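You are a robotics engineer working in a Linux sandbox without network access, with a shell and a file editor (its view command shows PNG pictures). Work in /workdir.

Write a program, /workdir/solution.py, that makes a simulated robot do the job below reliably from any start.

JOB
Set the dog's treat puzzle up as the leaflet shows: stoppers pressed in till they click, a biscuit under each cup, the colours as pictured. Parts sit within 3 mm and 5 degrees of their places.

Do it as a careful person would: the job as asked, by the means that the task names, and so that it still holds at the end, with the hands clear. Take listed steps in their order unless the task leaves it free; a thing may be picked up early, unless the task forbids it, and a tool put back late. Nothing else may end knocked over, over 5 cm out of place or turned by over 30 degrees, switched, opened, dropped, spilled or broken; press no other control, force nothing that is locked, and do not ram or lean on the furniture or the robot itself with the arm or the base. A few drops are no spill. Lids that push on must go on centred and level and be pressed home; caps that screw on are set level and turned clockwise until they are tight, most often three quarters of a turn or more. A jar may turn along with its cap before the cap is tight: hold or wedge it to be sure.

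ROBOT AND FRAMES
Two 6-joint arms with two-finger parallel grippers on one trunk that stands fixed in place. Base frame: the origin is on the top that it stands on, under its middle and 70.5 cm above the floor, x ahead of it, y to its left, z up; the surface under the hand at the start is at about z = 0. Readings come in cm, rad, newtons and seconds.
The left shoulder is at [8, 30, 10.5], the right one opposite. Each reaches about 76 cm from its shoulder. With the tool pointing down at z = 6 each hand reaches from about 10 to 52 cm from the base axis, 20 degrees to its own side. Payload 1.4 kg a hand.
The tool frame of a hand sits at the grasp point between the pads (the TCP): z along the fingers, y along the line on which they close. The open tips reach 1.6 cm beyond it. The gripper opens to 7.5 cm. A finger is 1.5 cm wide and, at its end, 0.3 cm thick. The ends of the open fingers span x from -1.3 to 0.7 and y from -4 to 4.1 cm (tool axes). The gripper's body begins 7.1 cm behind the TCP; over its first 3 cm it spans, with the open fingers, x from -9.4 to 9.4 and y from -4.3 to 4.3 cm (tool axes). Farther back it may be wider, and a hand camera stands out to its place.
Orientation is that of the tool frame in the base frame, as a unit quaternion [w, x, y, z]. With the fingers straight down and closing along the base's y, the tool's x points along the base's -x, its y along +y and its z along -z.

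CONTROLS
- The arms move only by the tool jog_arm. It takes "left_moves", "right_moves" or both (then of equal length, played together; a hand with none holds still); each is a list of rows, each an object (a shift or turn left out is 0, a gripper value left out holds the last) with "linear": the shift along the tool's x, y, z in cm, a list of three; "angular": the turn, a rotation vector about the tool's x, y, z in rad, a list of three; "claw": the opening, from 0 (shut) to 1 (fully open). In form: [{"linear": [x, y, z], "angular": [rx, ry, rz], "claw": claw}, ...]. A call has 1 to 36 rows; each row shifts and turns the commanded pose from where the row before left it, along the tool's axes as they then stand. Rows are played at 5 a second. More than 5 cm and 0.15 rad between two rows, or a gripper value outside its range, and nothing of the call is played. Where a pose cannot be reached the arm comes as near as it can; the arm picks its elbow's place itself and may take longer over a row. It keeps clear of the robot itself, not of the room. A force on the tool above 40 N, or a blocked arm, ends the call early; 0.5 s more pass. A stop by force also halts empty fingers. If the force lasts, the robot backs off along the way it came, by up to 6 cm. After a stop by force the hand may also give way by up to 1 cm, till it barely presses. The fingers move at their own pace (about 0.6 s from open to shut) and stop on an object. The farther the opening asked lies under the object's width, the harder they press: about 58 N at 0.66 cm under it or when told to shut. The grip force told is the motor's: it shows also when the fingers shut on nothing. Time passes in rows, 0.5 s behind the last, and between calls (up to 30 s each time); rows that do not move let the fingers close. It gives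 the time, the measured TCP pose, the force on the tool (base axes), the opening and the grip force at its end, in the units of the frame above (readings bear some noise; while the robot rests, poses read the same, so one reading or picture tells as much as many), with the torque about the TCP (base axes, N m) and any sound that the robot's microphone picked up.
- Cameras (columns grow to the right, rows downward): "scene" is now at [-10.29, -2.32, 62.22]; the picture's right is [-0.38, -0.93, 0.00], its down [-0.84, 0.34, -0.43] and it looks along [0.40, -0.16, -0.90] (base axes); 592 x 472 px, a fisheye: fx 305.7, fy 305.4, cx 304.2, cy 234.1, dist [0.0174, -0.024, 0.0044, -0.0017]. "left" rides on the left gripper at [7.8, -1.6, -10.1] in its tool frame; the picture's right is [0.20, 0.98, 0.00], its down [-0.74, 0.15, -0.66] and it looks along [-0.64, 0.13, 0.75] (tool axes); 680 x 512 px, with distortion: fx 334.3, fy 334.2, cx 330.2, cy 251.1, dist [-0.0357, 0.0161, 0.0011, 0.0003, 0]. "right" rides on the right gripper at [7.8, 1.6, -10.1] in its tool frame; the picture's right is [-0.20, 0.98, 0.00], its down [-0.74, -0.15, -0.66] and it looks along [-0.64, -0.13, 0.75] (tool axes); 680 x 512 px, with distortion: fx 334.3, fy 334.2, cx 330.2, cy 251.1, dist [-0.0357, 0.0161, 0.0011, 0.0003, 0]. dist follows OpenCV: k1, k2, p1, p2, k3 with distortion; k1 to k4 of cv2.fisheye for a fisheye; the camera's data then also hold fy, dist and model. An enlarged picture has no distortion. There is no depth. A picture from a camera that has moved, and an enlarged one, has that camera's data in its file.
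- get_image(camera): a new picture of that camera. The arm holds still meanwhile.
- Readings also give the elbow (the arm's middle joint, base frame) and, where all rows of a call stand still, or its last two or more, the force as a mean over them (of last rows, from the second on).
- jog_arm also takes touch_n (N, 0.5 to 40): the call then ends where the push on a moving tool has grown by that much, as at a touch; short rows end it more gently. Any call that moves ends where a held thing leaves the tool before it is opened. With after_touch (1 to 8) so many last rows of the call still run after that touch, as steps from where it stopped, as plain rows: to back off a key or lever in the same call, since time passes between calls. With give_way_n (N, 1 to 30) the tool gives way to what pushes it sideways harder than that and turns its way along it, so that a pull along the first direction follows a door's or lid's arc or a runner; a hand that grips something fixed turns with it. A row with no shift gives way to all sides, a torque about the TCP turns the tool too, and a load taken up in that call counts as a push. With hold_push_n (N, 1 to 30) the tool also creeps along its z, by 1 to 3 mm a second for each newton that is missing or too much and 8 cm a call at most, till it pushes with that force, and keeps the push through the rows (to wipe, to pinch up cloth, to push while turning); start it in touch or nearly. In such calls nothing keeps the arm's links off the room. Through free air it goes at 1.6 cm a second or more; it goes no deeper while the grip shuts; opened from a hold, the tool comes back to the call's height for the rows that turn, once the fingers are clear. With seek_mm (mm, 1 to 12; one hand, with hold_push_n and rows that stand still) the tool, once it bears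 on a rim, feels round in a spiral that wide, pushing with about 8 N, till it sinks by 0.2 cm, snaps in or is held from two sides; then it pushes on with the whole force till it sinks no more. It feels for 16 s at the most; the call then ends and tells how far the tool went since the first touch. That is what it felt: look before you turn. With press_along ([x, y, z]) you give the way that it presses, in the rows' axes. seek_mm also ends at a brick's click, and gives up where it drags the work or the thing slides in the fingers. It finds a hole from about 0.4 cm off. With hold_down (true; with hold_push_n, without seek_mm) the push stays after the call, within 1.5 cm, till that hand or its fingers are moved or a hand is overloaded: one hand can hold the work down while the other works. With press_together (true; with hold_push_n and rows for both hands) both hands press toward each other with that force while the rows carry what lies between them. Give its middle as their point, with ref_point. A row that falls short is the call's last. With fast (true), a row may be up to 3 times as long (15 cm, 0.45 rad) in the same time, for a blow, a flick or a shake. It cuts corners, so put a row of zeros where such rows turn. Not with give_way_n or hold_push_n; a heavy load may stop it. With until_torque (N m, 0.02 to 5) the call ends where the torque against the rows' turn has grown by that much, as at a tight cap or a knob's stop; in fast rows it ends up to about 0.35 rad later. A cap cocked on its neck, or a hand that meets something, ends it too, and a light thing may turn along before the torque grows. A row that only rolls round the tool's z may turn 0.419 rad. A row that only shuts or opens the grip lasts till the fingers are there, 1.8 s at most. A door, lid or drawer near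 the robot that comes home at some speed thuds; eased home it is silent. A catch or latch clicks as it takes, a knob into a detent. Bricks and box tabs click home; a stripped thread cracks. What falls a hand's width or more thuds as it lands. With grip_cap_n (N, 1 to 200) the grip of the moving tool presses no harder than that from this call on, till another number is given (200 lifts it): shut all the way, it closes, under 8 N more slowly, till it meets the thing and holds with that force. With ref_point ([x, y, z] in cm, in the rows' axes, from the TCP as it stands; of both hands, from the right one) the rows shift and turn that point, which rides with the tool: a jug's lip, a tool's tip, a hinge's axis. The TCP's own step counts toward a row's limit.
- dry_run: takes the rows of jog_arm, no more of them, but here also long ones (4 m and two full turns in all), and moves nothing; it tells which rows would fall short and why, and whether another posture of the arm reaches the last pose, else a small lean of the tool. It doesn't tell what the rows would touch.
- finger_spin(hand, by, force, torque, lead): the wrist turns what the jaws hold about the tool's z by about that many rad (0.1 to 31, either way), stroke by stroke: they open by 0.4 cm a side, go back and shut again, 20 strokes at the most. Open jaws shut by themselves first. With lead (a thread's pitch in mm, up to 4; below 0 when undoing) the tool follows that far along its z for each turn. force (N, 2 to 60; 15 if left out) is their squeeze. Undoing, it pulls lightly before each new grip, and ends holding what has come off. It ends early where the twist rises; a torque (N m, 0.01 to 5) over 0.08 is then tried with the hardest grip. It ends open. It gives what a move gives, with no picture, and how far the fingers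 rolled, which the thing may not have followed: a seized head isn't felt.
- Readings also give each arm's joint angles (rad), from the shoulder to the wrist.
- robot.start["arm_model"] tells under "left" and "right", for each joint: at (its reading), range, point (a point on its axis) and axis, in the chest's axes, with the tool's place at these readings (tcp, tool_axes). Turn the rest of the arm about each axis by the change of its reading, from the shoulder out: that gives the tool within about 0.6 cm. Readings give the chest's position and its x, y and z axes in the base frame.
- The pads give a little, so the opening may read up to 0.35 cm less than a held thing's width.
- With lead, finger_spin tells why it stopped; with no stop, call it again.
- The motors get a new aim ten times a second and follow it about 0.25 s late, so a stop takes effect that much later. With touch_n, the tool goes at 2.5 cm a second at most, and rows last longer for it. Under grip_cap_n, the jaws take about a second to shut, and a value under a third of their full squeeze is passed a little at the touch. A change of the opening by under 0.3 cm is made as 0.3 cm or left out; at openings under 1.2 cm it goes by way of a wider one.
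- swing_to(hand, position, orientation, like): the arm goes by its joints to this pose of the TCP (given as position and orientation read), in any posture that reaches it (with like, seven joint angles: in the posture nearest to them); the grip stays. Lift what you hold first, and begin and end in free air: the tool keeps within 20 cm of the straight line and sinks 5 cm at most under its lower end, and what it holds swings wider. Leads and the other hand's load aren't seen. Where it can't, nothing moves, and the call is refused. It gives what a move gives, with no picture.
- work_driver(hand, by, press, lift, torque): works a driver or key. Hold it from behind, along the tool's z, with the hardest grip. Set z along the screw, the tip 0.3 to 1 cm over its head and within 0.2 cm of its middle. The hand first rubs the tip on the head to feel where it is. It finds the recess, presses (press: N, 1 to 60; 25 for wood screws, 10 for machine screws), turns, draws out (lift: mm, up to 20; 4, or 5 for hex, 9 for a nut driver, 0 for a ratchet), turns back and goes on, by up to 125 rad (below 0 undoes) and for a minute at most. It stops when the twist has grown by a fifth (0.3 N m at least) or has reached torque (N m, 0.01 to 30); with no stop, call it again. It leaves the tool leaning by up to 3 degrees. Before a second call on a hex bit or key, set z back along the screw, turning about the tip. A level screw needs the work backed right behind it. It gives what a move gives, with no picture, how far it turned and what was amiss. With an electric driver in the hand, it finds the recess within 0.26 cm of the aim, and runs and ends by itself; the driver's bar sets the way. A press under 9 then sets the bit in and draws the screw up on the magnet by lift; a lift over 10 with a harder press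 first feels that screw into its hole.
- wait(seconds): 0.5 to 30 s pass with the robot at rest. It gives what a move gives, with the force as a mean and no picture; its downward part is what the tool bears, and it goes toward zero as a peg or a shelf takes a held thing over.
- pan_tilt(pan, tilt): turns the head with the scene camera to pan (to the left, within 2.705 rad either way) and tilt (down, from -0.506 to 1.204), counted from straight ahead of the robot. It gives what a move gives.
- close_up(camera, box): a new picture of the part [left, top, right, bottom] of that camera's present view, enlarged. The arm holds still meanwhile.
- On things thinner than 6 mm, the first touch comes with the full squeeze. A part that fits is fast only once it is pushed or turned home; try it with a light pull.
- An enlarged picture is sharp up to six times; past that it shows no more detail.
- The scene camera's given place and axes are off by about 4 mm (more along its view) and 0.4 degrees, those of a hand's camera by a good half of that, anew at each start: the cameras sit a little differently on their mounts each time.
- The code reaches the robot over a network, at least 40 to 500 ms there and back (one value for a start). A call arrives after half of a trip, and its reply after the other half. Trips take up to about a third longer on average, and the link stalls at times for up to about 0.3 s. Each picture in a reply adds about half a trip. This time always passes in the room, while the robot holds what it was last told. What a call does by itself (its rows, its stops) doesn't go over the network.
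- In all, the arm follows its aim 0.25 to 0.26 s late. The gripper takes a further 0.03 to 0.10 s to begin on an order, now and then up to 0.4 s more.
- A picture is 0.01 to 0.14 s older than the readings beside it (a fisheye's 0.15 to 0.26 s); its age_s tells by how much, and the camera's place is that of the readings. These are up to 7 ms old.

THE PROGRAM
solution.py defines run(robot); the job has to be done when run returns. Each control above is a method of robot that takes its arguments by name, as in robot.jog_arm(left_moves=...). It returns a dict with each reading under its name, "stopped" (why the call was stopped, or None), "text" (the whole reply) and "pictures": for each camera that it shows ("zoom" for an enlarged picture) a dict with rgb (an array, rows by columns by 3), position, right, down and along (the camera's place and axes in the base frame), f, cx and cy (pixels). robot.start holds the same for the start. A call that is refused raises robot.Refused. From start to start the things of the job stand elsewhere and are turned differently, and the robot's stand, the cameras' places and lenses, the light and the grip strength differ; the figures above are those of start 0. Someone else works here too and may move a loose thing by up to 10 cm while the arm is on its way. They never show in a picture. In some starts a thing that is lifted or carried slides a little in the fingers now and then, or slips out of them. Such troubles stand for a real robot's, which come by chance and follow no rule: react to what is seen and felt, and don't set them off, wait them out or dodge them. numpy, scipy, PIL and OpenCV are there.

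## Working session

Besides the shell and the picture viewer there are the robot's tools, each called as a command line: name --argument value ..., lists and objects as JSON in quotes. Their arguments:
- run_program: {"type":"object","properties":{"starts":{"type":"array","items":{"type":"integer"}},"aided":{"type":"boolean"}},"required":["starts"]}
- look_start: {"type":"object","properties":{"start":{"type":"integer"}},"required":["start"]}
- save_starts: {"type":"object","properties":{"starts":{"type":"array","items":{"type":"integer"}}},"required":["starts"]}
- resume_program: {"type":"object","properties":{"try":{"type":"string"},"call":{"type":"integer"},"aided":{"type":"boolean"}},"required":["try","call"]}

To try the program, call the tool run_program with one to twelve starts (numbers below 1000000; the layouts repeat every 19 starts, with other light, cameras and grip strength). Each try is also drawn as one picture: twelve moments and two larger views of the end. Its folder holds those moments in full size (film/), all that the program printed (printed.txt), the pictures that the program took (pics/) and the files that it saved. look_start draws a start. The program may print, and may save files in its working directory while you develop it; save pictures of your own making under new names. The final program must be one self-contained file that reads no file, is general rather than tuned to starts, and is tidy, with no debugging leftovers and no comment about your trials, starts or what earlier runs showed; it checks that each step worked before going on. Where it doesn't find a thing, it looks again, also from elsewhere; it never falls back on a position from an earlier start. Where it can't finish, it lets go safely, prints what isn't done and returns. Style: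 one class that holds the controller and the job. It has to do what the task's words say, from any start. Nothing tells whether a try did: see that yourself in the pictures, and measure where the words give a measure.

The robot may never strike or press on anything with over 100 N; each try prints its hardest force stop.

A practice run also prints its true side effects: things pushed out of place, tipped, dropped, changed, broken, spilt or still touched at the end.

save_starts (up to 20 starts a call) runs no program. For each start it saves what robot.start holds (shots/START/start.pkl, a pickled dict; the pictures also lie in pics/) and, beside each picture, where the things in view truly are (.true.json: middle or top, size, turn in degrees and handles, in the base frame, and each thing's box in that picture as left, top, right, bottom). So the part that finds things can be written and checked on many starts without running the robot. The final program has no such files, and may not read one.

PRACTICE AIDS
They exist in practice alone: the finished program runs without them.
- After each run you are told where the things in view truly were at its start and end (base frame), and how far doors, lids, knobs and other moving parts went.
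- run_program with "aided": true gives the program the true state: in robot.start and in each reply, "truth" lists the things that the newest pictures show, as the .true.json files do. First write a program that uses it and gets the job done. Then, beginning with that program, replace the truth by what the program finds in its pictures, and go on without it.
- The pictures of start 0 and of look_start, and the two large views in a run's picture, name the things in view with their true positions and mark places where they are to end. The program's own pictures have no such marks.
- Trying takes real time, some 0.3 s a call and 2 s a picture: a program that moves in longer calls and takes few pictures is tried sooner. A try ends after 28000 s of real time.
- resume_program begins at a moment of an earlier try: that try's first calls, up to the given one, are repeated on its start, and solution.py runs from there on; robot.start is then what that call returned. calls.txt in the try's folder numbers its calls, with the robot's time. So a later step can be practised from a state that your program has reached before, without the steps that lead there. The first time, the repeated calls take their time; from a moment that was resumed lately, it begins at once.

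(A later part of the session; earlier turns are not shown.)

View /workdir/tmp/m1.png

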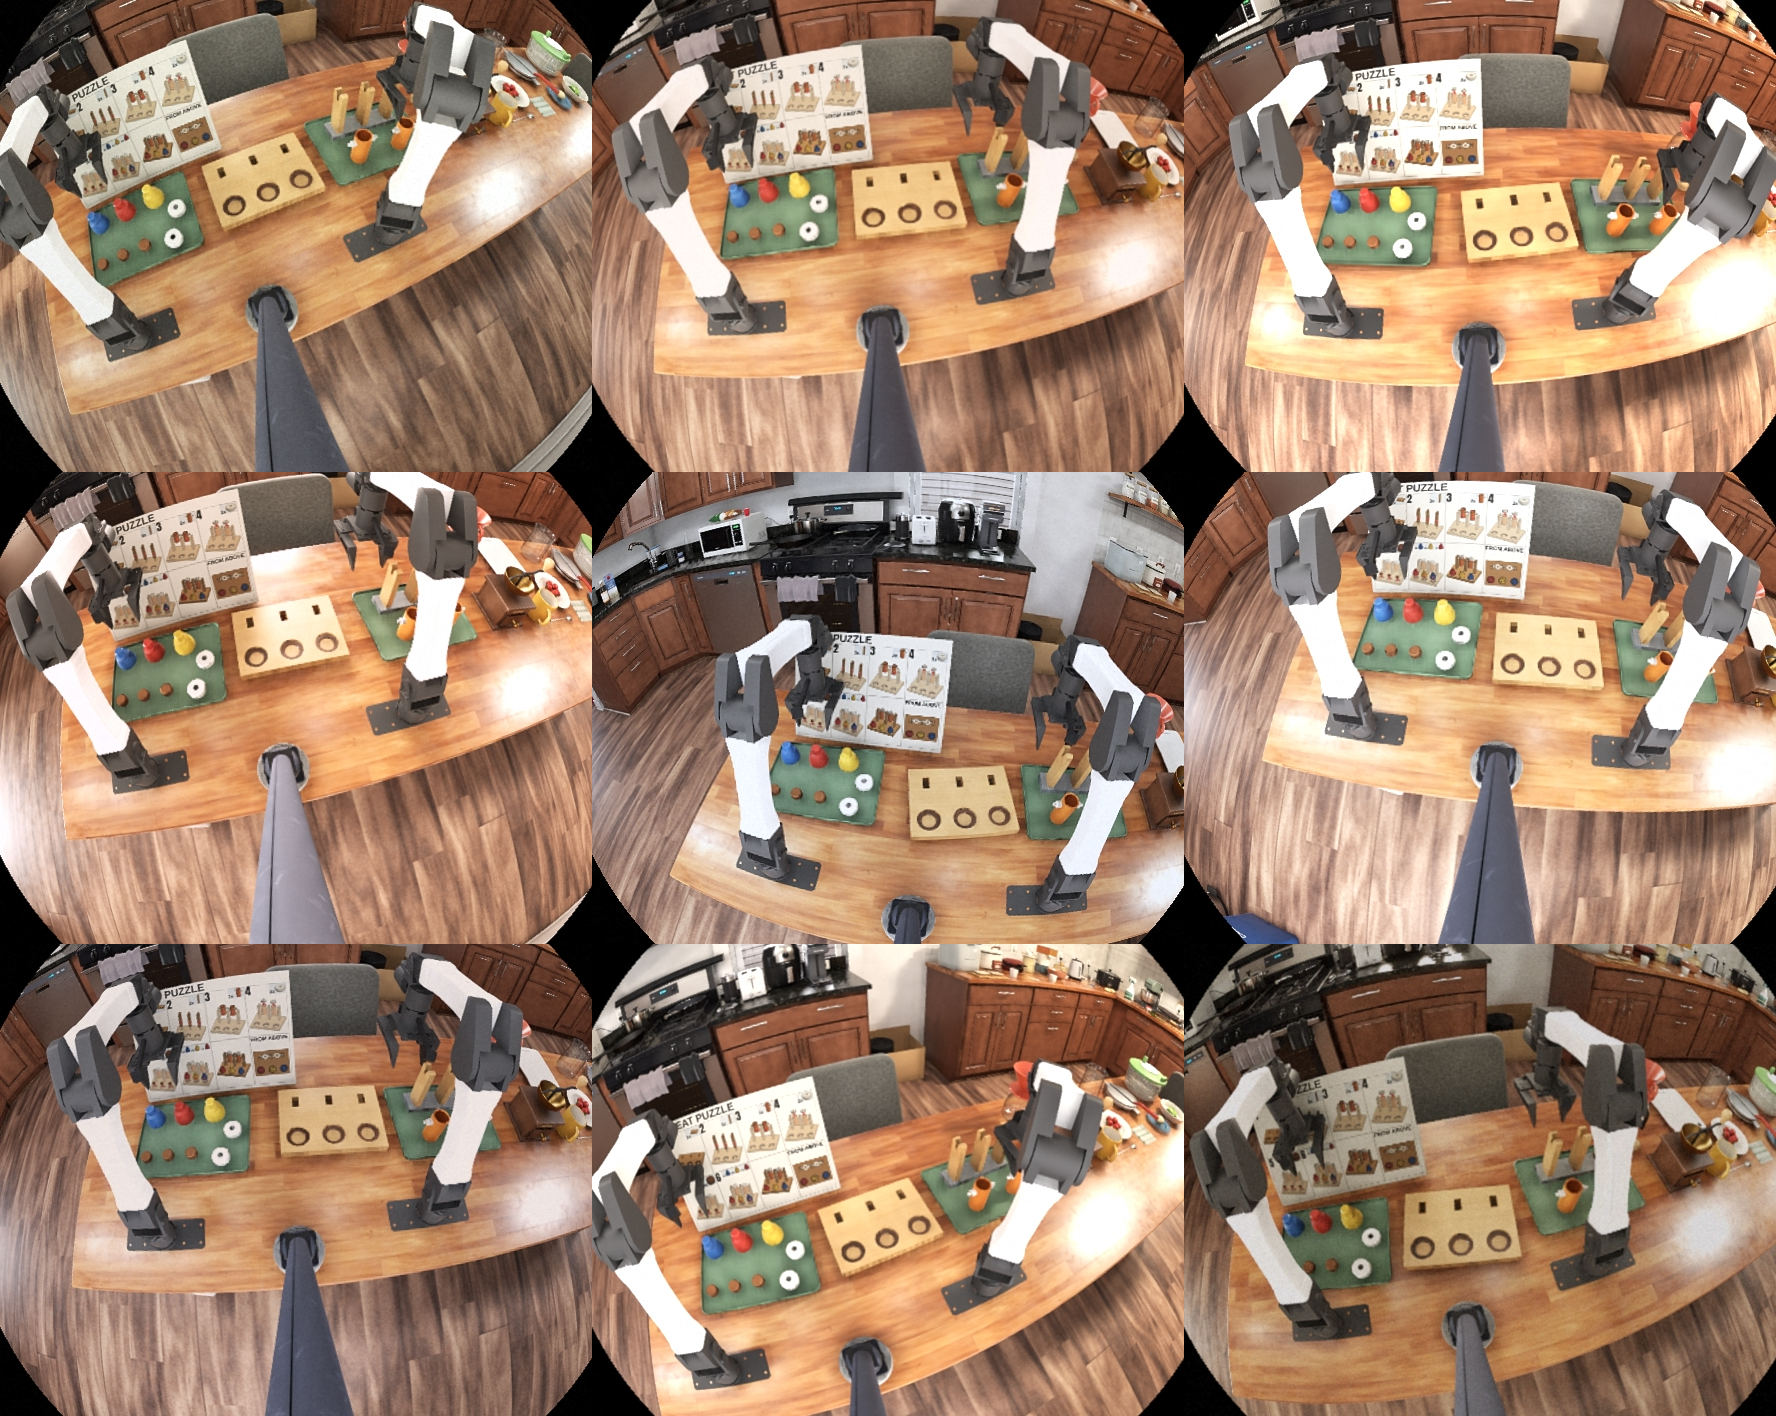

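```bash
cd /workdir; cat > solution.py <<'EOF'
import numpy as np, os, time
from scipy.spatial.transform import Rotation as Rot
def R_of(q): return Rot.from_quat([q[1],q[2],q[3],q[0]]).as_matrix()
def run(robot):
    print(os.getcwd(), os.listdir('.'))
    s=robot.start
    print(s.keys())
    up=[{"linear":[0,0,-3]}]*4
    r=robot.jog_arm(left_moves=up,right_moves=up)
    print(r['text']); print(r.keys(), r['pictures'].keys())
    r=robot.jog_arm(left_moves=[{"linear":[3,4,0]}]*6,right_moves=[{"linear":[4,-4,0]}]*6)
    print(r['text'])
    r=robot.pan_tilt(pan=0.25,tilt=0.7)
    print(r['text'])
    r=robot.get_image(camera='scene')
    p=r['pictures']['scene']
    def px(P):
        import cv2
        d=np.array(P)-p['position']; c=np.array([d@p['right'],d@p['down'],d@p['along']])
        K=np.array([[p['f'],0,p['cx']],[0,p['fy'],p['cy']],[0,0,1]])
        return cv2.fisheye.projectPoints(c.reshape(1,1,3),np.zeros(3),np.zeros(3),K,p['dist'])[0].ravel()
    def zoom(P,w):
        u,v=px(P)
        r=robot.close_up(camera='scene',box=[int(u-w),int(v-w*.8),int(u+w),int(v+w*.8)])
        z=r['pictures']['zoom']
        print({k:(v if k!='rgb' else v.shape) for k,v in z.items()})
        print(r['text'])
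    zoom([54,18.8,13],100)
    for P in ([57,29,18],[57,8,18],[50,29,7],[50,8,7]): zoom(P,49)
    zoom([30,24,2],75)
    zoom([30,-8.5,2],70)
    zoom([31,-42,5],70)
    print(r.get('truth'))
EOF
```

```text
(no output)
```

run_program --starts '[0]' --aided true

```text
start 0: the program crashed; ended at 1 s after 2 calls; force stops 0; side effects: none; picture: runs/003_start0/film.png
truly, at the start (base frame, cm): puzzle board middle [29.7, -8.5, 1.2], turned -82.0 degrees; puzzle upright middle [36.0, -34.5, 7.6], turned -91.0 degrees; puzzle upright middle [35.9, -42.0, 7.6], turned -91.0 degrees; puzzle upright middle [35.8, -49.5, 7.6], turned -91.0 degrees; treat bottle middle [26.0, -35.7, 4.7], turned -91.0 degrees; treat bottle middle [25.9, -48.1, 4.7], turned -91.0 degrees; dog biscuit middle [23.2, 35.0, 1.3], turned -84.0 degrees; hiding cup middle [35.5, 27.2, 3.3], turned -84.0 degrees; dog biscuit middle [23.8, 28.8, 1.3], turned -84.0 degrees; hiding cup middle [36.3, 18.9, 3.3], turned -84.0 degrees; dog biscuit middle [24.4, 22.7, 1.3], turned -84.0 degrees; hiding cup middle [34.7, 35.5, 3.3], turned -84.0 degrees; bottle stopper middle [23.5, 14.9, 1.4], turned -84.0 degrees; bottle stopper middle [30.9, 13.2, 1.4], turned -84.0 degrees; treat tray middle [29.8, 24.1, 0.6], turned -84.0 degrees; treat puzzle leaflet middle [53.7, 18.8, 13.3], turned -90.0 degrees
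truly, at the end (base frame, cm): puzzle board middle [29.7, -8.5, 1.2], turned -82.0 degrees; puzzle upright middle [36.0, -34.5, 7.6], turned -91.0 degrees; puzzle upright middle [35.9, -42.0, 7.6], turned -91.0 degrees; puzzle upright middle [35.8, -49.5, 7.6], turned -91.0 degrees; treat bottle middle [26.0, -35.7, 4.7], turned -91.0 degrees; treat bottle middle [25.9, -48.1, 4.7], turned -91.0 degrees; dog biscuit middle [23.2, 35.0, 1.3], turned -84.0 degrees; hiding cup middle [35.5, 27.2, 3.3], turned -84.0 degrees; dog biscuit middle [23.8, 28.8, 1.3], turned -84.0 degrees; hiding cup middle [36.3, 18.9, 3.3], turned -84.0 degrees; dog biscuit middle [24.4, 22.7, 1.3], turned -84.0 degrees; hiding cup middle [34.7, 35.5, 3.3], turned -84.0 degrees; bottle stopper middle [23.5, 14.9, 1.4], turned -84.0 degrees; bottle stopper middle [30.9, 13.2, 1.4], turned -84.0 degrees; treat puzzle leaflet middle [53.7, 18.8, 13.3], turned -90.0 degrees; treat tray middle [29.8, 24.1, 0.6], turned -84.0 degrees
ft_joint angles', 'left_elbow', 'right_position', 'right_orientation', 'right_ft_force', 'right_moment', 'right_finger_gap', 'right_gripper_force', 'right_joint angles', 'right_elbow', 'chest position', 'chest axes', 'head pan, tilt', 'truth', 'pictures', 'arm_model'])
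time_s: 0.9
left_position: [39.79, 29.53, 15.07]
left_orientation: [0.0, 0.002, 1.0, -0.003]
left_ft_force: [1.2, 0.3, 1.0]
left_moment: [0.02, -0.01, 0.03]
left_finger_gap: 7.5
left_gripper_force: 0.1
left_joint angles: [0.01, 0.447, 0.0, 1.173, 1.522, 1.564, 0.007]
left_elbow: [19.38, 29.89, 34.31]
right_position: [39.77, -29.66, 14.84]
right_orientation: [-0.007, -0.002, 1.0, 0.003]
right_ft_force: [-1.1, 0.1, -1.1]
right_moment: [-0.02, -0.01, 0.0]
right_finger_gap: 7.5
right_gripper_force: 0.0
right_joint angles: [0.007, 0.461, 0.0, 1.166, 1.531, 1.566, 0.003]
right_elbow: [19.68, -29.89, 34.19]
right hand out of reach, approached as far as the arm can: row 1 (row 1: joint 4 at its end (1 is at the shoulder); short by 0.6 cm and 0.0 rad)
left joints allow a turn about the tool's z of: [0.0, 0.0]
right joints allow a turn about the tool's z of: [2.094, -2.094]
chest position: [-0.01, -0.01, 10.49]
chest axes: [[1.0, 0.0, 0.0], [0.0, 1.0, 0.0], [0.0, 0.0, 1.0]]
head pan, tilt: [-0.386, 1.129]
dict_keys(['stopped', 'text', 'time_s', 'left_position', 'left_orientation', 'left_ft_force', 'left_moment', 'left_finger_gap', 'left_gripper_force', 'left_joint angles', 'left_elbow', 'right_position', 'right_orientation', 'right_ft_force', 'right_moment', 'right_finger_gap', 'right_gripper_force', 'right_joint angles', 'right_elbow', 'right hand out of reach, approached as far as the arm can', "left joints allow a turn about the tool's z of", "right joints allow a turn about the tool's z of", 'chest position', 'chest axes', 'head pan, tilt', 'truth', 'pictures']) dict_keys([])
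Traceback (most recent call last):
  File "solution.py", line 11, in run
    r=robot.jog_arm(left_moves=[{"linear":[3,4,0]}]*6,right_moves=[{"linear":[4,-4,0]}]*6)
Refused: row 1 steps farther than a row can; nothing moved
```

```bash
cd /workdir; ls runs/003_start0; cat runs/003_start0/calls.txt; head -5 runs/003_start0/printed.txt | cut -c1-400; cat > kin.py <<'EOF'
import numpy as np, pickle
from scipy.spatial.transform import Rotation as Rot
def R_of(q): return Rot.from_quat([q[1],q[2],q[3],q[0]]).as_matrix()
class Arm:
    def __init__(s,start,side):
        m=start['arm_model'][side]; c=np.array(start['chest position'])
        s.idx=[0,1,3,4,5,6]
        s.at=np.array(m['at'])[s.idx]; s.rng=np.array(m['range'])[s.idx]
        s.pt=np.array(m['point'])[s.idx]+c; s.ax=np.array(m['axis'])[s.idx]; s.ax/=np.linalg.norm(s.ax,axis=1)[:,None]
        s.p0=np.array(m['tcp'])+c; s.R0=Rot.from_matrix(np.array(m['tool_axes']).T).as_matrix()
    def fk(s,q,jac=False):
        R=np.eye(3);t=np.zeros(3);A=[];P=[]
        for i in range(6):
            A.append(R@s.ax[i]);P.append(R@s.pt[i]+t)
            Ri=Rot.from_rotvec(s.ax[i]*(q[i]-s.at[i])).as_matrix()
            t=t+R@(s.pt[i]-Ri@s.pt[i]);R=R@Ri
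        p=R@s.p0+t;Rt=R@s.R0
        if jac:
            A=np.array(A);P=np.array(P)
            return p,Rt,np.vstack([np.cross(A,p-P).T,A.T]),P
        return p,Rt
    def ik(s,p,R,q=None):
        q=np.array(s.at if q is None else q,float)
        for it in range(100):
            pp,RR,J,_=s.fk(q,True)
            e=np.r_[p-pp,20*Rot.from_matrix(R@RR.T).as_rotvec()]
            if np.linalg.norm(e)<1e-3: break
            J=J.copy();J[3:]*=20
            dq=np.linalg.solve(J.T@J+0.5*np.eye(6),J.T@e)
            q=q+dq*min(1,0.3/np.abs(dq).max())
        margin=np.minimum(q-s.rng[:,0],s.rng[:,1]-q)
        return q,np.linalg.norm(e),margin
DOWN=np.diag([-1.,1,-1])
def ori(yaw,lean,roll=0):
    return Rot.from_euler('z',yaw,degrees=True).as_matrix()@Rot.from_euler('y',-lean,degrees=True).as_matrix()@DOWN@Rot.from_euler('z',roll,degrees=True).as_matrix()
if __name__=='__main__':
    d=pickle.load(open('shots/0/start.pkl','rb'))
    a=Arm(d,'right')
    for lean in (-15,0,15,30,45,60,90):
        print('lean',lean)
        for r in (12,16,20,25,30,35,40,45,50):
            ok=[]
            for z in range(0,42,1):
                q,e,m=a.ik(np.array([6+r,-30,z]),ori(0,lean))
                if e<0.05 and m.min()>0.02: ok.append(z)
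            print('  r',r,(ok[0],ok[-1]) if ok else None,end=';')
        print()
EOF
python3 kin.py
```

```text
calls.txt
film
film.png
pics
printed.txt
solution.py
1 0.9 s jog_arm
/workdir/runs/003_start0 ['.link', 'solution.py', 'printed.txt', 'pics']
dict_keys(['stopped', 'text', 'time_s', 'left_position', 'left_orientation', 'left_ft_force', 'left_moment', 'left_finger_gap', 'left_gripper_force', 'left_joint angles', 'left_elbow', 'right_position', 'right_orientation', 'right_ft_force', 'right_moment', 'right_finger_gap', 'right_gripper_force', 'right_joint angles', 'right_elbow', 'chest position', 'chest axes', 'head pan, tilt', 'truth', 'pi
time_s: 0.9
left_position: [39.79, 29.53, 15.07]
left_orientation: [0.0, 0.002, 1.0, -0.003]
lean -15
  r 12 (0, 12);  r 16 (0, 12);  r 20 (0, 12);  r 25 (0, 11);  r 30 (0, 9);  r 35 (0, 5);  r 40 None;  r 45 None;  r 50 None;
lean 0
  r 12 (0, 15);  r 16 (0, 16);  r 20 (0, 17);  r 25 (0, 17);  r 30 (0, 16);  r 35 (0, 14);  r 40 (0, 10);  r 45 (0, 4);  r 50 None;
lean 15
  r 12 (0, 18);  r 16 (0, 21);  r 20 (0, 22);  r 25 (0, 23);  r 30 (0, 23);  r 35 (0, 22);  r 40 (0, 19);  r 45 (0, 16);  r 50 (0, 9);
lean 30
  r 12 (0, 23);  r 16 (0, 26);  r 20 (0, 28);  r 25 (0, 29);  r 30 (0, 30);  r 35 (0, 29);  r 40 (0, 28);  r 45 (0, 25);  r 50 (0, 20);
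lean 45
  r 12 (4, 30);  r 16 (0, 33);  r 20 (0, 35);  r 25 (0, 37);  r 30 (0, 37);  r 35 (0, 37);  r 40 (0, 35);  r 45 (0, 33);  r 50 (0, 29);
lean 60
  r 12 (15, 38);  r 16 (9, 41);  r 20 (4, 41);  r 25 (3, 41);  r 30 (0, 41);  r 35 (0, 41);  r 40 (0, 41);  r 45 (0, 40);  r 50 (0, 37);
lean 90
  r 12 (30, 41);  r 16 (27, 41);  r 20 (23, 41);  r 25 (16, 41);  r 30 (15, 41);  r 35 (9, 41);  r 40 (8, 41);  r 45 (6, 41);  r 50 (3, 41);
```

```bash
cd /workdir; cat > dev.py <<'EOF'
import numpy as np, cv2, pickle, json
from scipy.spatial.transform import Rotation as Rot
def R_of(q): return Rot.from_quat([q[1],q[2],q[3],q[0]]).as_matrix()
DOWN=np.diag([-1.,1,-1])
def ori(yaw,lean,roll=0):
    return Rot.from_euler('z',yaw,degrees=True).as_matrix()@Rot.from_euler('y',-lean,degrees=True).as_matrix()@DOWN@Rot.from_euler('z',roll,degrees=True).as_matrix()
def project(p,P):
    P=np.atleast_2d(np.array(P,float))
    d=P-p['position']; c=np.stack([d@p['right'],d@p['down'],d@p['along']],1)
    K=np.array([[p['f'],0,p['cx']],[0,p.get('fy',p['f']),p['cy']],[0,0,1]])
    if p.get('model')=='fisheye':
        return cv2.fisheye.projectPoints(c.reshape(-1,1,3),np.zeros(3),np.zeros(3),K,np.array(p['dist']))[0].reshape(-1,2)
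    return cv2.projectPoints(c,np.zeros(3),np.zeros(3),K,np.array(p.get('dist',np.zeros(5)),float))[0].reshape(-1,2)
class Dev:
    def __init__(s,robot):
        s.r=robot; s.last=robot.start; s.n=0
    def pose(s,h): return np.array(s.last[h+'_position']),R_of(s.last[h+'_orientation'])
    def rows(s,h,p,R,claw=None,step=3,n=None):
        p0,R0=s.pose(h); p=np.array(p,float)
        rv=Rot.from_matrix(R0.T@R).as_rotvec()
        n=n or max(1,int(np.ceil(max(np.linalg.norm(p-p0)/step,np.linalg.norm(rv)/0.12))))
        rows=[]
        for i in range(n):
            Ri=R0@Rot.from_rotvec(rv*i/n).as_matrix()
            row={'linear':list(Ri.T@(p-p0)/n),'angular':list(rv/n)}
            if claw is not None: row['claw']=claw
            rows.append(row)
        return rows
    def go(s,h,p,R,claw=None,step=3,**kw):
        s.last=s.r.jog_arm(**{h+'_moves':s.rows(h,p,R,claw,step)},**kw)
        pp,RR=s.pose(h)
        print('go',h,np.round(p,2),'err',np.round(pp-p,2),np.round(np.degrees(Rot.from_matrix(RR@R.T).as_rotvec()),2),'F',s.last[h+'_ft_force'],s.last['stopped'],[l for l in s.last['text'].split('\n') if 'reach' in l or 'sound' in l])
        return s.last
    def pic(s,c):
        s.last=s.r.get_image(camera=c); return s.last['pictures'][c]
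    def zoom(s,c,p,P,w):
        u,v=project(p,P)[0]
        r=s.r.close_up(camera=c,box=[int(u-w),int(v-w*.8),int(u+w),int(v+w*.8)])
        return r['pictures']['zoom']
EOF
cat dev.py > solution.py; cat >> solution.py <<'EOF'
def run(robot):
    d=Dev(robot)
    d.go('left',[36,30,24],ori(0,25)); d.go('right',[36,-30,26],ori(0,30))
    d.go('left',[22,52,22],ori(55,25)); d.go('right',[10,-58,26],ori(-80,30))
    r=robot.pan_tilt(pan=0.25,tilt=0.7)
    p=d.pic('scene')
    z=d.zoom('scene',p,[54,18.8,13],100)
    print({k:(v if k!='rgb' else v.shape) for k,v in z.items()})
    for P in ([57,29,18],[57,8,18],[50,29,7],[50,8,7]): d.zoom('scene',p,P,49)
    d.zoom('scene',p,[30,24,2],75)
    r=robot.pan_tilt(pan=-0.4,tilt=0.9)
    p=d.pic('scene')
    d.zoom('scene',p,[30,-8.5,2],70)
    d.zoom('scene',p,[31,-42,5],70)
    print(d.last['text'])
    print(d.last['truth'])
EOF
```

```text
(no output)
```

run_program --starts '[0]' --aided true

```text
start 0: the program ran to its end; ended at 15 s after 16 calls; force stops 0; side effects: none; picture: runs/004_start0/film.png
truly, at the start (base frame, cm): puzzle board middle [29.7, -8.5, 1.2], turned -82.0 degrees; puzzle upright middle [36.0, -34.5, 7.6], turned -91.0 degrees; puzzle upright middle [35.9, -42.0, 7.6], turned -91.0 degrees; puzzle upright middle [35.8, -49.5, 7.6], turned -91.0 degrees; treat bottle middle [26.0, -35.7, 4.7], turned -91.0 degrees; treat bottle middle [25.9, -48.1, 4.7], turned -91.0 degrees; dog biscuit middle [23.2, 35.0, 1.3], turned -84.0 degrees; hiding cup middle [35.5, 27.2, 3.3], turned -84.0 degrees; dog biscuit middle [23.8, 28.8, 1.3], turned -84.0 degrees; hiding cup middle [36.3, 18.9, 3.3], turned -84.0 degrees; dog biscuit middle [24.4, 22.7, 1.3], turned -84.0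 degrees; hiding cup middle [34.7, 35.5, 3.3], turned -84.0 degrees; bottle stopper middle [23.5, 14.9, 1.4], turned -84.0 degrees; bottle stopper middle [30.9, 13.2, 1.4], turned -84.0 degrees; treat tray middle [29.8, 24.1, 0.6], turned -84.0 degrees; treat puzzle leaflet middle [53.7, 18.8, 13.3], turned -90.0 degrees
truly, at the end (base frame, cm): puzzle board middle [29.7, -8.5, 1.2], turned -82.0 degrees; puzzle upright middle [36.0, -34.5, 7.6], turned -91.0 degrees; puzzle upright middle [35.9, -42.0, 7.6], turned -91.0 degrees; puzzle upright middle [35.8, -49.5, 7.6], turned -91.0 degrees; treat bottle middle [26.0, -35.7, 4.7], turned -91.0 degrees; treat bottle middle [25.9, -48.1, 4.7], turned -91.0 degrees; dog biscuit middle [23.2, 35.0, 1.3], turned -84.0 degrees; hiding cup middle [35.5, 27.2, 3.3], turned -84.0 degrees; dog biscuit middle [23.8, 28.8, 1.3], turned -84.0 degrees; hiding cup middle [36.3, 18.9, 3.3], turned -84.0 degrees; dog biscuit middle [24.4, 22.7, 1.3], turned -84.0 degrees; hiding cup middle [34.7, 35.5, 3.3], turned -84.0 degrees; bottle stopper middle [23.5, 14.9, 1.4], turned -84.0 degrees; bottle stopper middle [30.9, 13.2, 1.4], turned -84.0 degrees; coffee mill crank middle [29.0, -78.7, 19.8], turned to 0.0 degrees (shut 0.0, open 360.0); coffee mill drawer middle [26.8, -72.0, 3.2], slid to 0.0 (shut 0.0, open 7.5)
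truly, parts that move: coffee mill crank turns from 0 (shut) to 360 (open) degrees: 0 at the start, 0 to 0 on the way, 0 at the end; coffee mill drawer slides from 0 (shut) to 75 (open) mm: 0 at the start, 0 to 0 on the way, 0 at the end
.39] F [0.3, -0.6, -1.4] None []
go right [ 10 -58  26] err [ 0.17  0.12 -0.36] [ 0.35 -0.46  0.38] F [0.4, -1.0, 1.5] None []
{'position': array([-7.68,  2.13, 65.43]), 'right': array([ 0.248 , -0.9688,  0.    ]), 'down': array([-0.6245, -0.1599, -0.7645]), 'along': array([ 0.7406,  0.1896, -0.6446]), 'f': 851.6, 'cx': 306.1, 'cy': 308.6, 'age_s': 0.17, 'rgb': (592, 592, 3)}
taken
[{'name': 'puzzle board', 'centre': [29.7, -8.5, 1.2], 'size': [25.0, 18.4, 2.4], 'yaw': -82.0, 'tilt': 0, 'foot_top_z': [0.0, 2.4]}, {'name': 'puzzle upright', 'centre': [36.0, -34.5, 7.6], 'size': [1.6, 4.0, 14.2], 'yaw': -91.0, 'tilt': 0, 'foot_top_z': [0.5, 14.7]}, {'name': 'puzzle upright', 'centre': [35.9, -42.0, 7.6], 'size': [1.6, 4.0, 14.2], 'yaw': -91.0, 'tilt': 0, 'foot_top_z': [0.5, 14.7]}, {'name': 'puzzle upright', 'centre': [35.8, -49.5, 7.6], 'size': [1.6, 4.0, 14.2], 'yaw': -91.0, 'tilt': 0, 'foot_top_z': [0.5, 14.7]}, {'name': 'treat bottle', 'centre': [26.0, -35.7, 4.7], 'size': [8.0, 4.2, 8.5], 'yaw': -91.0, 'tilt': 0, 'foot_top_z': [0.4, 8.9]}, {'name': 'treat bottle', 'centre': [25.9, -48.1, 4.7], 'size': [8.0, 4.2, 8.5], 'yaw': -91.0, 'tilt': 0, 'foot_top_z': [0.4, 8.9]}, {'name': 'dog biscuit', 'centre': [23.2, 35.0, 1.3], 'size': [2.9, 2.9, 1.8], 'yaw': -84.0, 'tilt': 0, 'foot_top_z': [0.4, 2.2]}, {'name': 'hiding cup', 'centre': [35.5, 27.2, 3.3], 'size': [5.2, 5.2, 5.7], 'yaw': -84.0, 'tilt': 0, 'foot_top_z': [0.4, 6.1]}, {'name': 'dog biscuit', 'centre': [23.8, 28.8, 1.3], 'size': [2.9, 2.9, 1.8], 'yaw': -84.0, 'tilt': 0, 'foot_top_z':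 [0.4, 2.2]}, {'name': 'hiding cup', 'centre': [36.3, 18.9, 3.3], 'size': [5.2, 5.2, 5.7], 'yaw': -84.0, 'tilt': 0, 'foot_top_z': [0.4, 6.1]}, {'name': 'dog biscuit', 'centre': [24.4, 22.7, 1.3], 'size': [2.9, 2.9, 1.8], 'yaw': -84.0, 'tilt': 0, 'foot_top_z': [0.4, 2.2]}, {'name': 'hiding cup', 'centre': [34.7, 35.5, 3.3], 'size': [5.2, 5.2, 5.7], 'yaw': -84.0, 'tilt': 0, 'foot_top_z': [0.4, 6.1]}, {'name': 'bottle stopper', 'centre': [23.5, 14.9, 1.4], 'size': [4.3, 4.3, 2.0], 'yaw': -84.0, 'tilt': 0, 'foot_top_z': [0.4, 2.4]}, {'name': 'bottle stopper', 'centre': [30.9, 13.2, 1.4], 'size': [4.3, 4.3, 2.0], 'yaw': -84.0, 'tilt': 0, 'foot_top_z': [0.4, 2.4]}, {'name': 'coffee mill', 'centre': [29.0, -72.0, 8.3], 'size': [14.0, 14.0, 16.6], 'yaw': -90.0, 'tilt': 0, 'foot_top_z': [0.0, 16.6]}, {'name': 'treat tray', 'centre': [29.8, 24.1, 0.6], 'size': [30.0, 22.0, 1.2], 'yaw': -84.0, 'tilt': 0, 'foot_top_z': [0.0, 1.2]}]
```

```bash
cd /workdir; ls runs/004_start0/pics runs/004_start0/film; head -4 runs/004_start0/printed.txt; python3 -c "
from PIL import Image; import glob, numpy as np
f=sorted(glob.glob('runs/004_start0/pics/*zoom.png')); print(f)
ims=[np.array(Image.open(x).convert('RGB')) for x in f]
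print([i.shape for i in ims])
Image.fromarray(np.vstack([np.hstack(ims[1:3]),np.hstack(ims[3:5])])).save('tmp/a.png')
Image.fromarray(np.hstack(ims[5:8])).save('tmp/b.png')
"
```

```text
runs/004_start0/film:
00_0s.png
01_0s.png
02_6s.png
03_6s.png
04_6s.png
05_11s.png
06_11s.png
07_14s.png
08_14s.png
09_14s.png
10_15s.png
11_15s.png

runs/004_start0/pics:
000_left.json
000_left.png
000_right.json
000_right.png
000_scene.json
000_scene.png
007_scene.json
007_scene.png
008_zoom.json
008_zoom.png
009_zoom.json
009_zoom.png
010_zoom.json
010_zoom.png
011_zoom.json
011_zoom.png
012_zoom.json
012_zoom.png
013_zoom.json
013_zoom.png
015_scene.json
015_scene.png
016_zoom.json
016_zoom.png
017_zoom.json
017_zoom.png
go left [36 30 24] err [-0.03 -0.23  0.1 ] [-0.11  0.29 -0.02] F [-0.4, 0.3, 0.6] None []
go right [ 36 -30  26] err [-0.02  0.16 -0.16] [-0.14  0.57  0.08] F [-0.2, -1.1, -0.5] None []
go left [22 52 22] err [ 0.09  0.1  -0.13] [-0.09 -0.15 -0.39] F [0.3, -0.6, -1.4] None []
go right [ 10 -58  26] err [ 0.17  0.12 -0.36] [ 0.35 -0.46  0.38] F [0.4, -1.0, 1.5] None []
['runs/004_start0/pics/008_zoom.png', 'runs/004_start0/pics/009_zoom.png', 'runs/004_start0/pics/010_zoom.png', 'runs/004_start0/pics/011_zoom.png', 'runs/004_start0/pics/012_zoom.png', 'runs/004_start0/pics/013_zoom.png', 'runs/004_start0/pics/016_zoom.png', 'runs/004_start0/pics/017_zoom.png']
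[(592, 592, 3), (592, 592, 3), (592, 592, 3), (592, 592, 3), (592, 592, 3), (592, 592, 3), (592, 592, 3), (592, 592, 3)]
```

View /workdir/tmp/a.png

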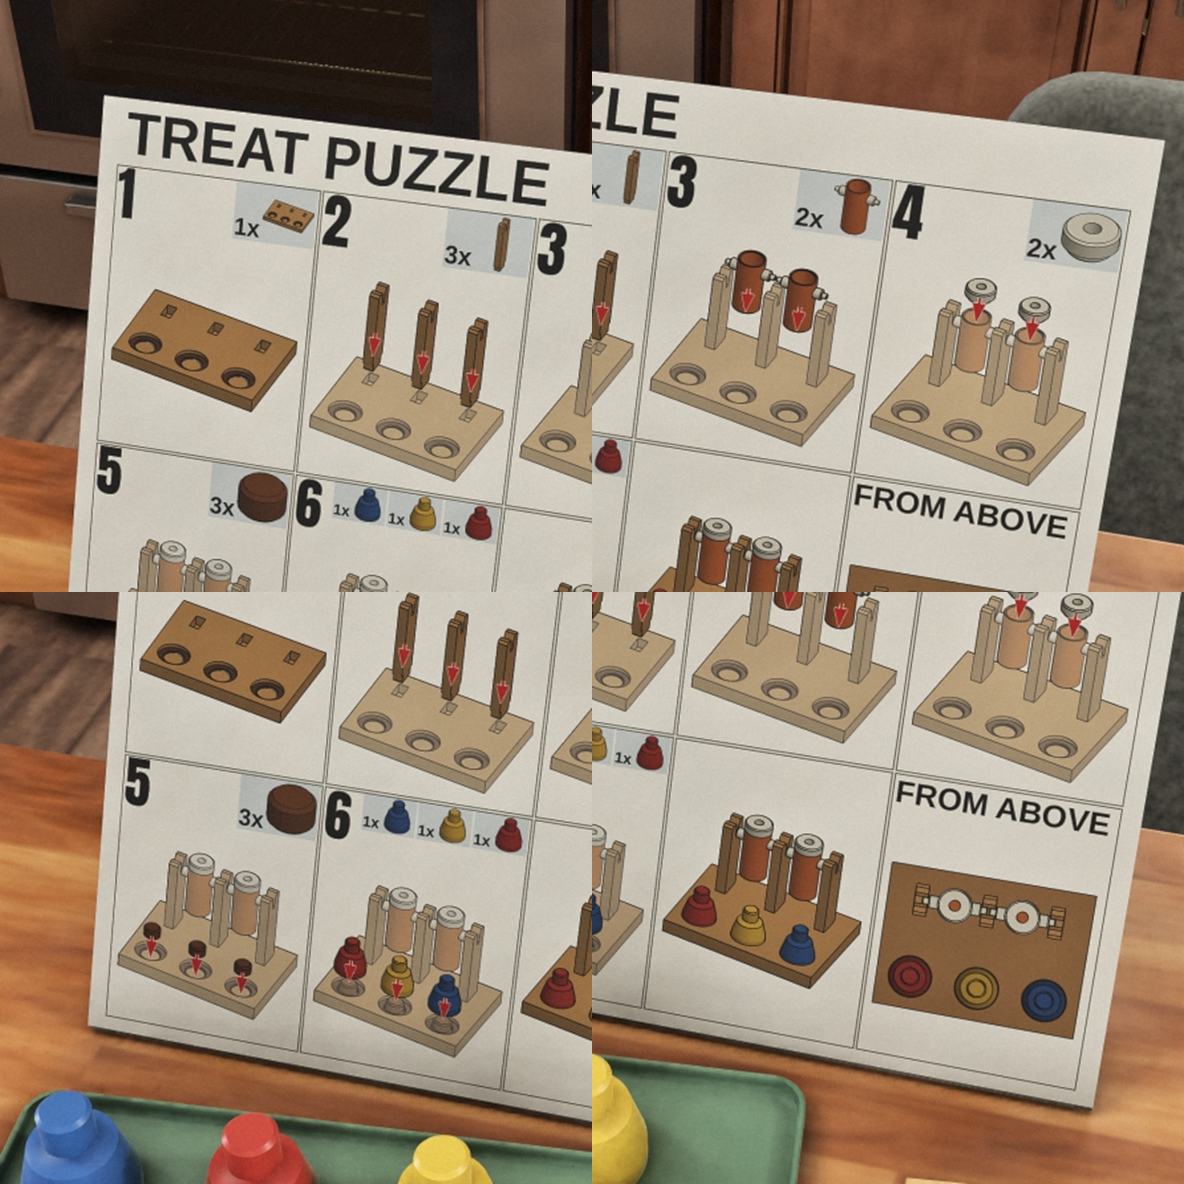

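View /workdir/tmp/b.png

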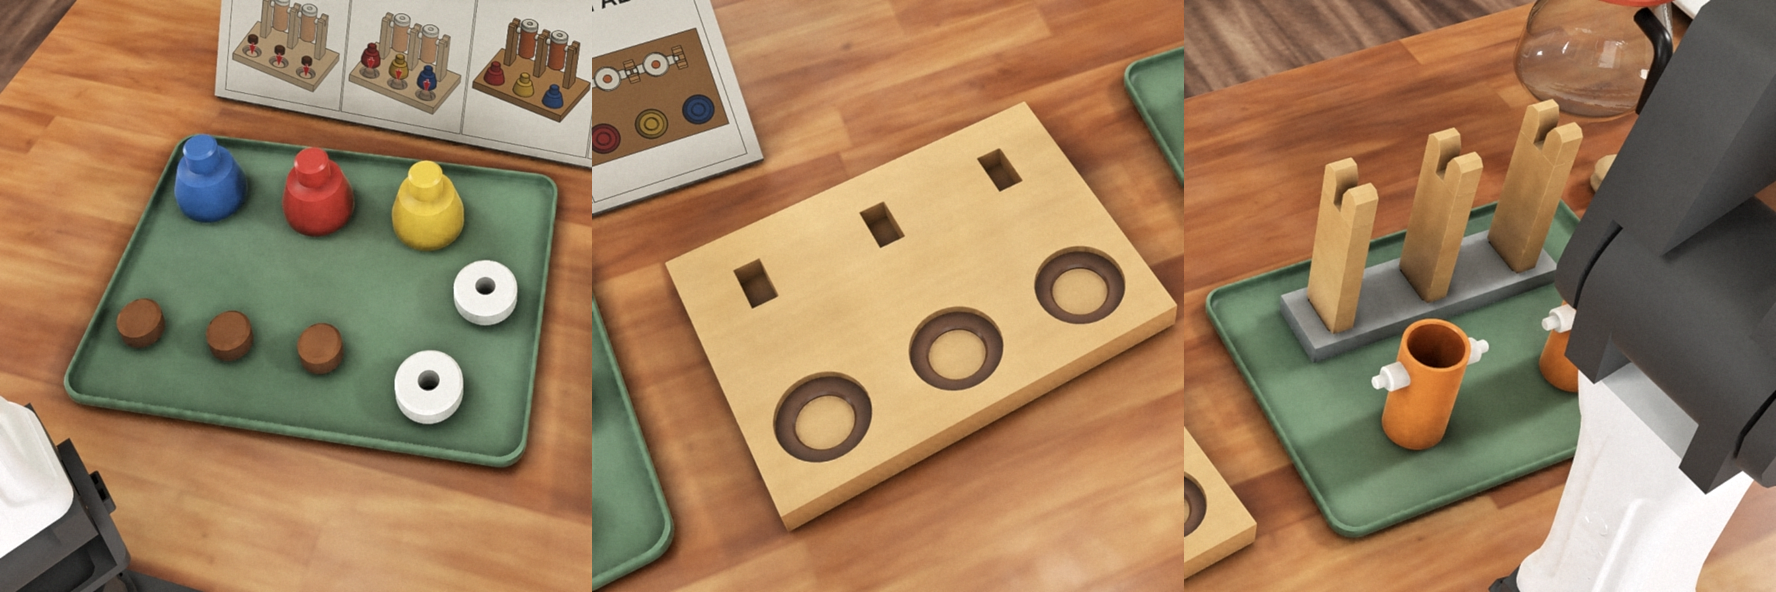

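View /workdir/runs/004_start0/film.png

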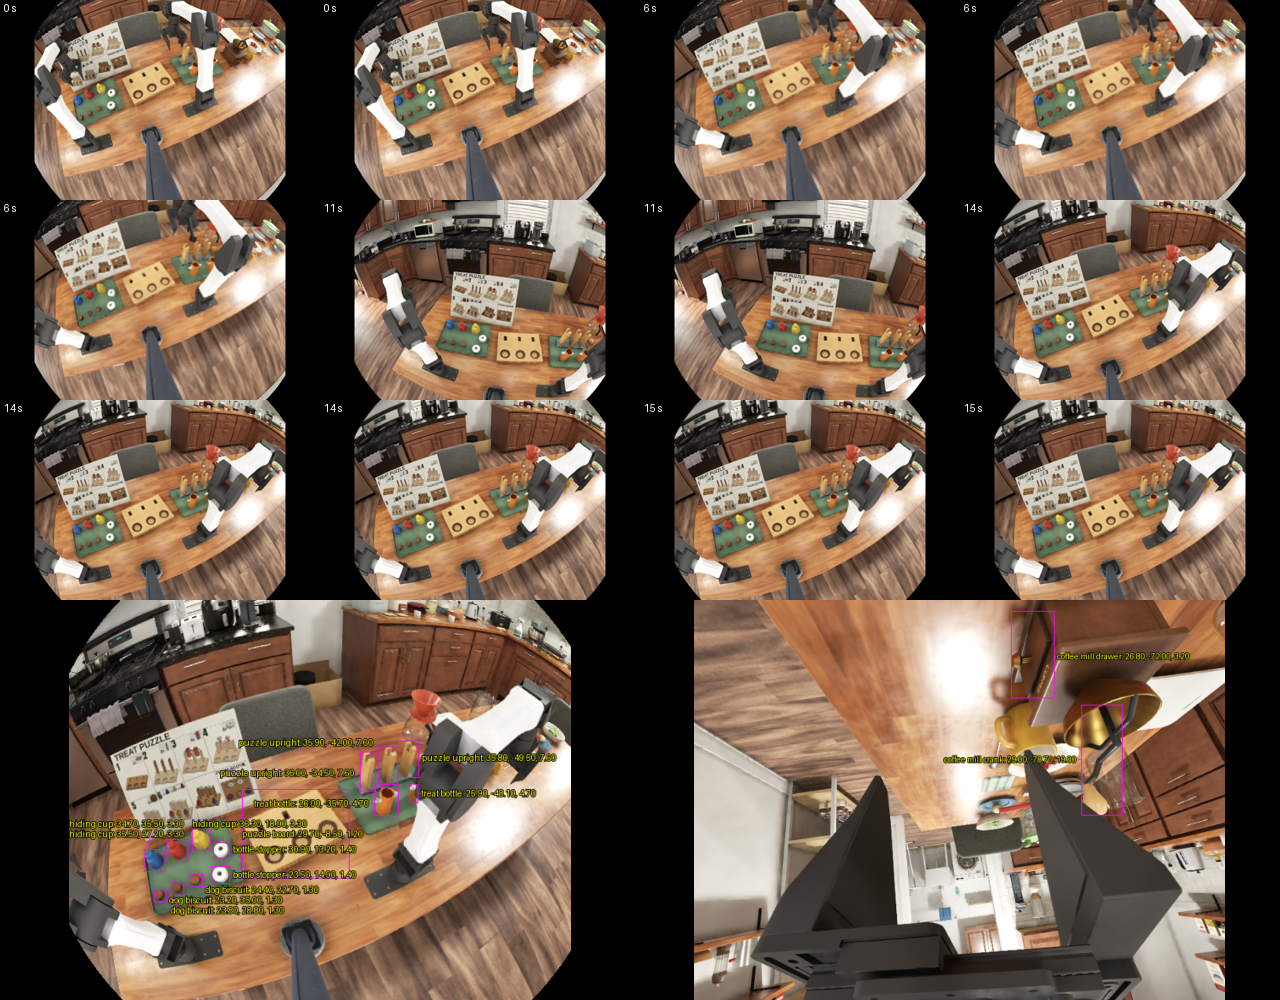

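```bash
cd /workdir; cat dev.py > solution.py; cat >> solution.py <<'EOF'
LOG=[]
def run(robot):
    d=Dev(robot)
    def shot(h,tag,zs=()):
        p=d.pic(h)
        LOG.append((tag,h,{k:v for k,v in d.last.items()}))
        for P,w in zs:
            z=d.zoom(h,p,P,w); LOG.append((tag,'zoom',{'pictures':{'zoom':z}}))
    d.go('left',[36,30,24],ori(0,25)); d.go('right',[34,-30,24],ori(0,20))
    d.go('right',[30,-42,22],ori(0,20)); shot('right','tray',[([36,-42,13],70),([36,-34.5,13],70),([26,-35.7,7],100),([36,-42,2],80)])
    d.go('right',[22,-36,15],ori(0,15)); shot('right','tray',[([26,-35.7,7],130),([36,-34.5,13],70)])
    d.go('right',[26,-26,20],ori(0,20))
    d.go('right',[26,-19,14],ori(-70,25)); shot('right','tray side',[([36,-34.5,13],70),([26,-35.7,7],100)])
    for P,y,l in (([30,-9,15],0,0),([30,-9,20],0,15),([30,-9,14],35,0),([26,-9,14],0,-5),([27,-15,20],35,15),([34,-9,20],0,20),([34,-2,12],0,20),([34,-16,12],0,20),([34,-9,12],8,30),([25,-9,8],8,0),([30,-9,15],0,0)):
        d.go('right',P,ori(y,l)); shot('right','board')
    shot('right','boardz',[([34.5,-7.8,2.4],60),([24.8,-9.2,2.4],90)])
    d.go('right',[28,-24,22],ori(0,20))
    d.go('left',[30,24,15],ori(0,0)); shot('left','treat',[([30.9,13.2,1.4],70),([35.5,27.2,3.3],80),([23.8,28.8,1.3],60)])
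    d.go('left',[22,14,9],ori(0,25)); shot('left','treat',[([30.9,13.2,1.4],70),([36.3,18.9,3.3],80)])
    for P,y,l in (([27,0,15],-30,5),([28,-6,20],-50,25),([24,-9,12],-40,10),([24,-2,8],-20,0)):
        d.go('left',P,ori(y,l)); shot('left','board')
    pickle.dump((robot.start,LOG),open('log.pkl','wb'))
EOF
```

```text
(no output)
```

run_program --starts '[0]'

```text
start 0: the program crashed; ended at 6 s after 7 calls; force stops 0; side effects: none; picture: runs/005_start0/film.png
truly, at the start (base frame, cm): puzzle board middle [29.7, -8.5, 1.2], turned -82.0 degrees; puzzle upright middle [36.0, -34.5, 7.6], turned -91.0 degrees; puzzle upright middle [35.9, -42.0, 7.6], turned -91.0 degrees; puzzle upright middle [35.8, -49.5, 7.6], turned -91.0 degrees; treat bottle middle [26.0, -35.7, 4.7], turned -91.0 degrees; treat bottle middle [25.9, -48.1, 4.7], turned -91.0 degrees; dog biscuit middle [23.2, 35.0, 1.3], turned -84.0 degrees; hiding cup middle [35.5, 27.2, 3.3], turned -84.0 degrees; dog biscuit middle [23.8, 28.8, 1.3], turned -84.0 degrees; hiding cup middle [36.3, 18.9, 3.3], turned -84.0 degrees; dog biscuit middle [24.4, 22.7, 1.3], turned -84.0 degrees; hiding cup middle [34.7, 35.5, 3.3], turned -84.0 degrees; bottle stopper middle [23.5, 14.9, 1.4], turned -84.0 degrees; bottle stopper middle [30.9, 13.2, 1.4], turned -84.0 degrees; treat tray middle [29.8, 24.1, 0.6], turned -84.0 degrees; treat puzzle leaflet middle [53.7, 18.8, 13.3], turned -90.0 degrees
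truly, at the end (base frame, cm): puzzle board middle [29.7, -8.5, 1.2], turned -82.0 degrees; puzzle upright middle [36.1, -34.5, 7.6], turned -90.0 degrees; puzzle upright middle [35.9, -42.0, 7.6], turned -91.0 degrees; puzzle upright middle [35.8, -49.5, 7.6], turned -91.0 degrees; treat bottle middle [26.0, -35.7, 4.7], turned -91.0 degrees; treat bottle middle [25.9, -48.1, 4.7], turned -91.0 degrees; dog biscuit middle [23.2, 35.0, 1.3], turned -84.0 degrees; hiding cup middle [35.5, 27.2, 3.3], turned -84.0 degrees; dog biscuit middle [23.8, 28.8, 1.3], turned -84.0 degrees; hiding cup middle [36.3, 18.9, 3.3], turned -84.0 degrees; dog biscuit middle [24.4, 22.7, 1.3], turned -84.0 degrees; hiding cup middle [34.7, 35.5, 3.3], turned -84.0 degrees; bottle stopper middle [23.5, 14.9, 1.4], turned -84.0 degrees; bottle stopper middle [30.9, 13.2, 1.4], turned -84.0 degrees; upright tray middle [30.7, -42.0, 1.0], turned -91.0 degrees; treat tray middle [29.8, 24.1, 0.6], turned -84.0 degrees
go left [36 30 24] err [-0.03 -0.23  0.1 ] [-0.11  0.29 -0.02] F [-0.4, 0.3, 0.6] None []
go right [ 34 -30  24] err [ 0.1   0.19 -0.14] [-0.15  0.42  0.21] F [-0.1, -1.3, -0.3] None []
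go right [ 30 -42  22] err [-0.02 -0.05  0.41] [-0.41 -0.39 -0.31] F [-0.5, 0.7, -1.0] None []
Traceback (most recent call last):
  File "solution.py", line 49, in run
    d.go('right',[30,-42,22],ori(0,20)); shot('right','tray',[([36,-42,13],70),([36,-34.5,13],70),([26,-35.7,7],100),([36,-42,2],80)])
                                         ~~~~^^^^^^^^^^^^^^^^^^^^^^^^^^^^^^^^^^^^^^^^^^^^^^^^^^^^^^^^^^^^^^^^^^^^^^^^^^^^^^^^^^^^^^^^^
  File "solution.py", line 47, in shot
    z=d.zoom(h,p,P,w); LOG.append((tag,'zoom',{'pictures':{'zoom':z}}))
  File "solution.py", line 38, in zoom
    r=s.r.close_up(camera=c,box=[int(u-w),int(v-w*.8),int(u+w),int(v+w*.8)])
Refused: -173 is not a number from 0 to 512
```

```bash
cd /workdir; python3 - <<'EOF'
s=open('dev.py').read()
s=s.replace("""        r=s.r.close_up(camera=c,box=[int(u-w),int(v-w*.8),int(u+w),int(v+w*.8)])""","""        H,W=p['rgb'].shape[:2]; u=np.clip(u,w,W-w); v=np.clip(v,w,H-w)
        r=s.r.close_up(camera=c,box=[int(u-w),int(v-w),int(u+w),int(v+w)])""")
open('dev.py','w').write(s)
t=open('solution.py').read()
t=t[t.index('LOG=[]'):]
t=t.replace("d.go('right',[34,-30,24],ori(0,20))","d.go('right',[39.7,-29.7,22],ori(0,20))").replace("d.go('right',[30,-42,22],ori(0,20)); shot","d.go('right',[30,-42,20],ori(0,12)); shot").replace("[22,-36,15],ori(0,15)","[25,-36,15],ori(0,10)")
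open('solution.py','w').write(s+t)
EOF
```

```text
(no output)
```

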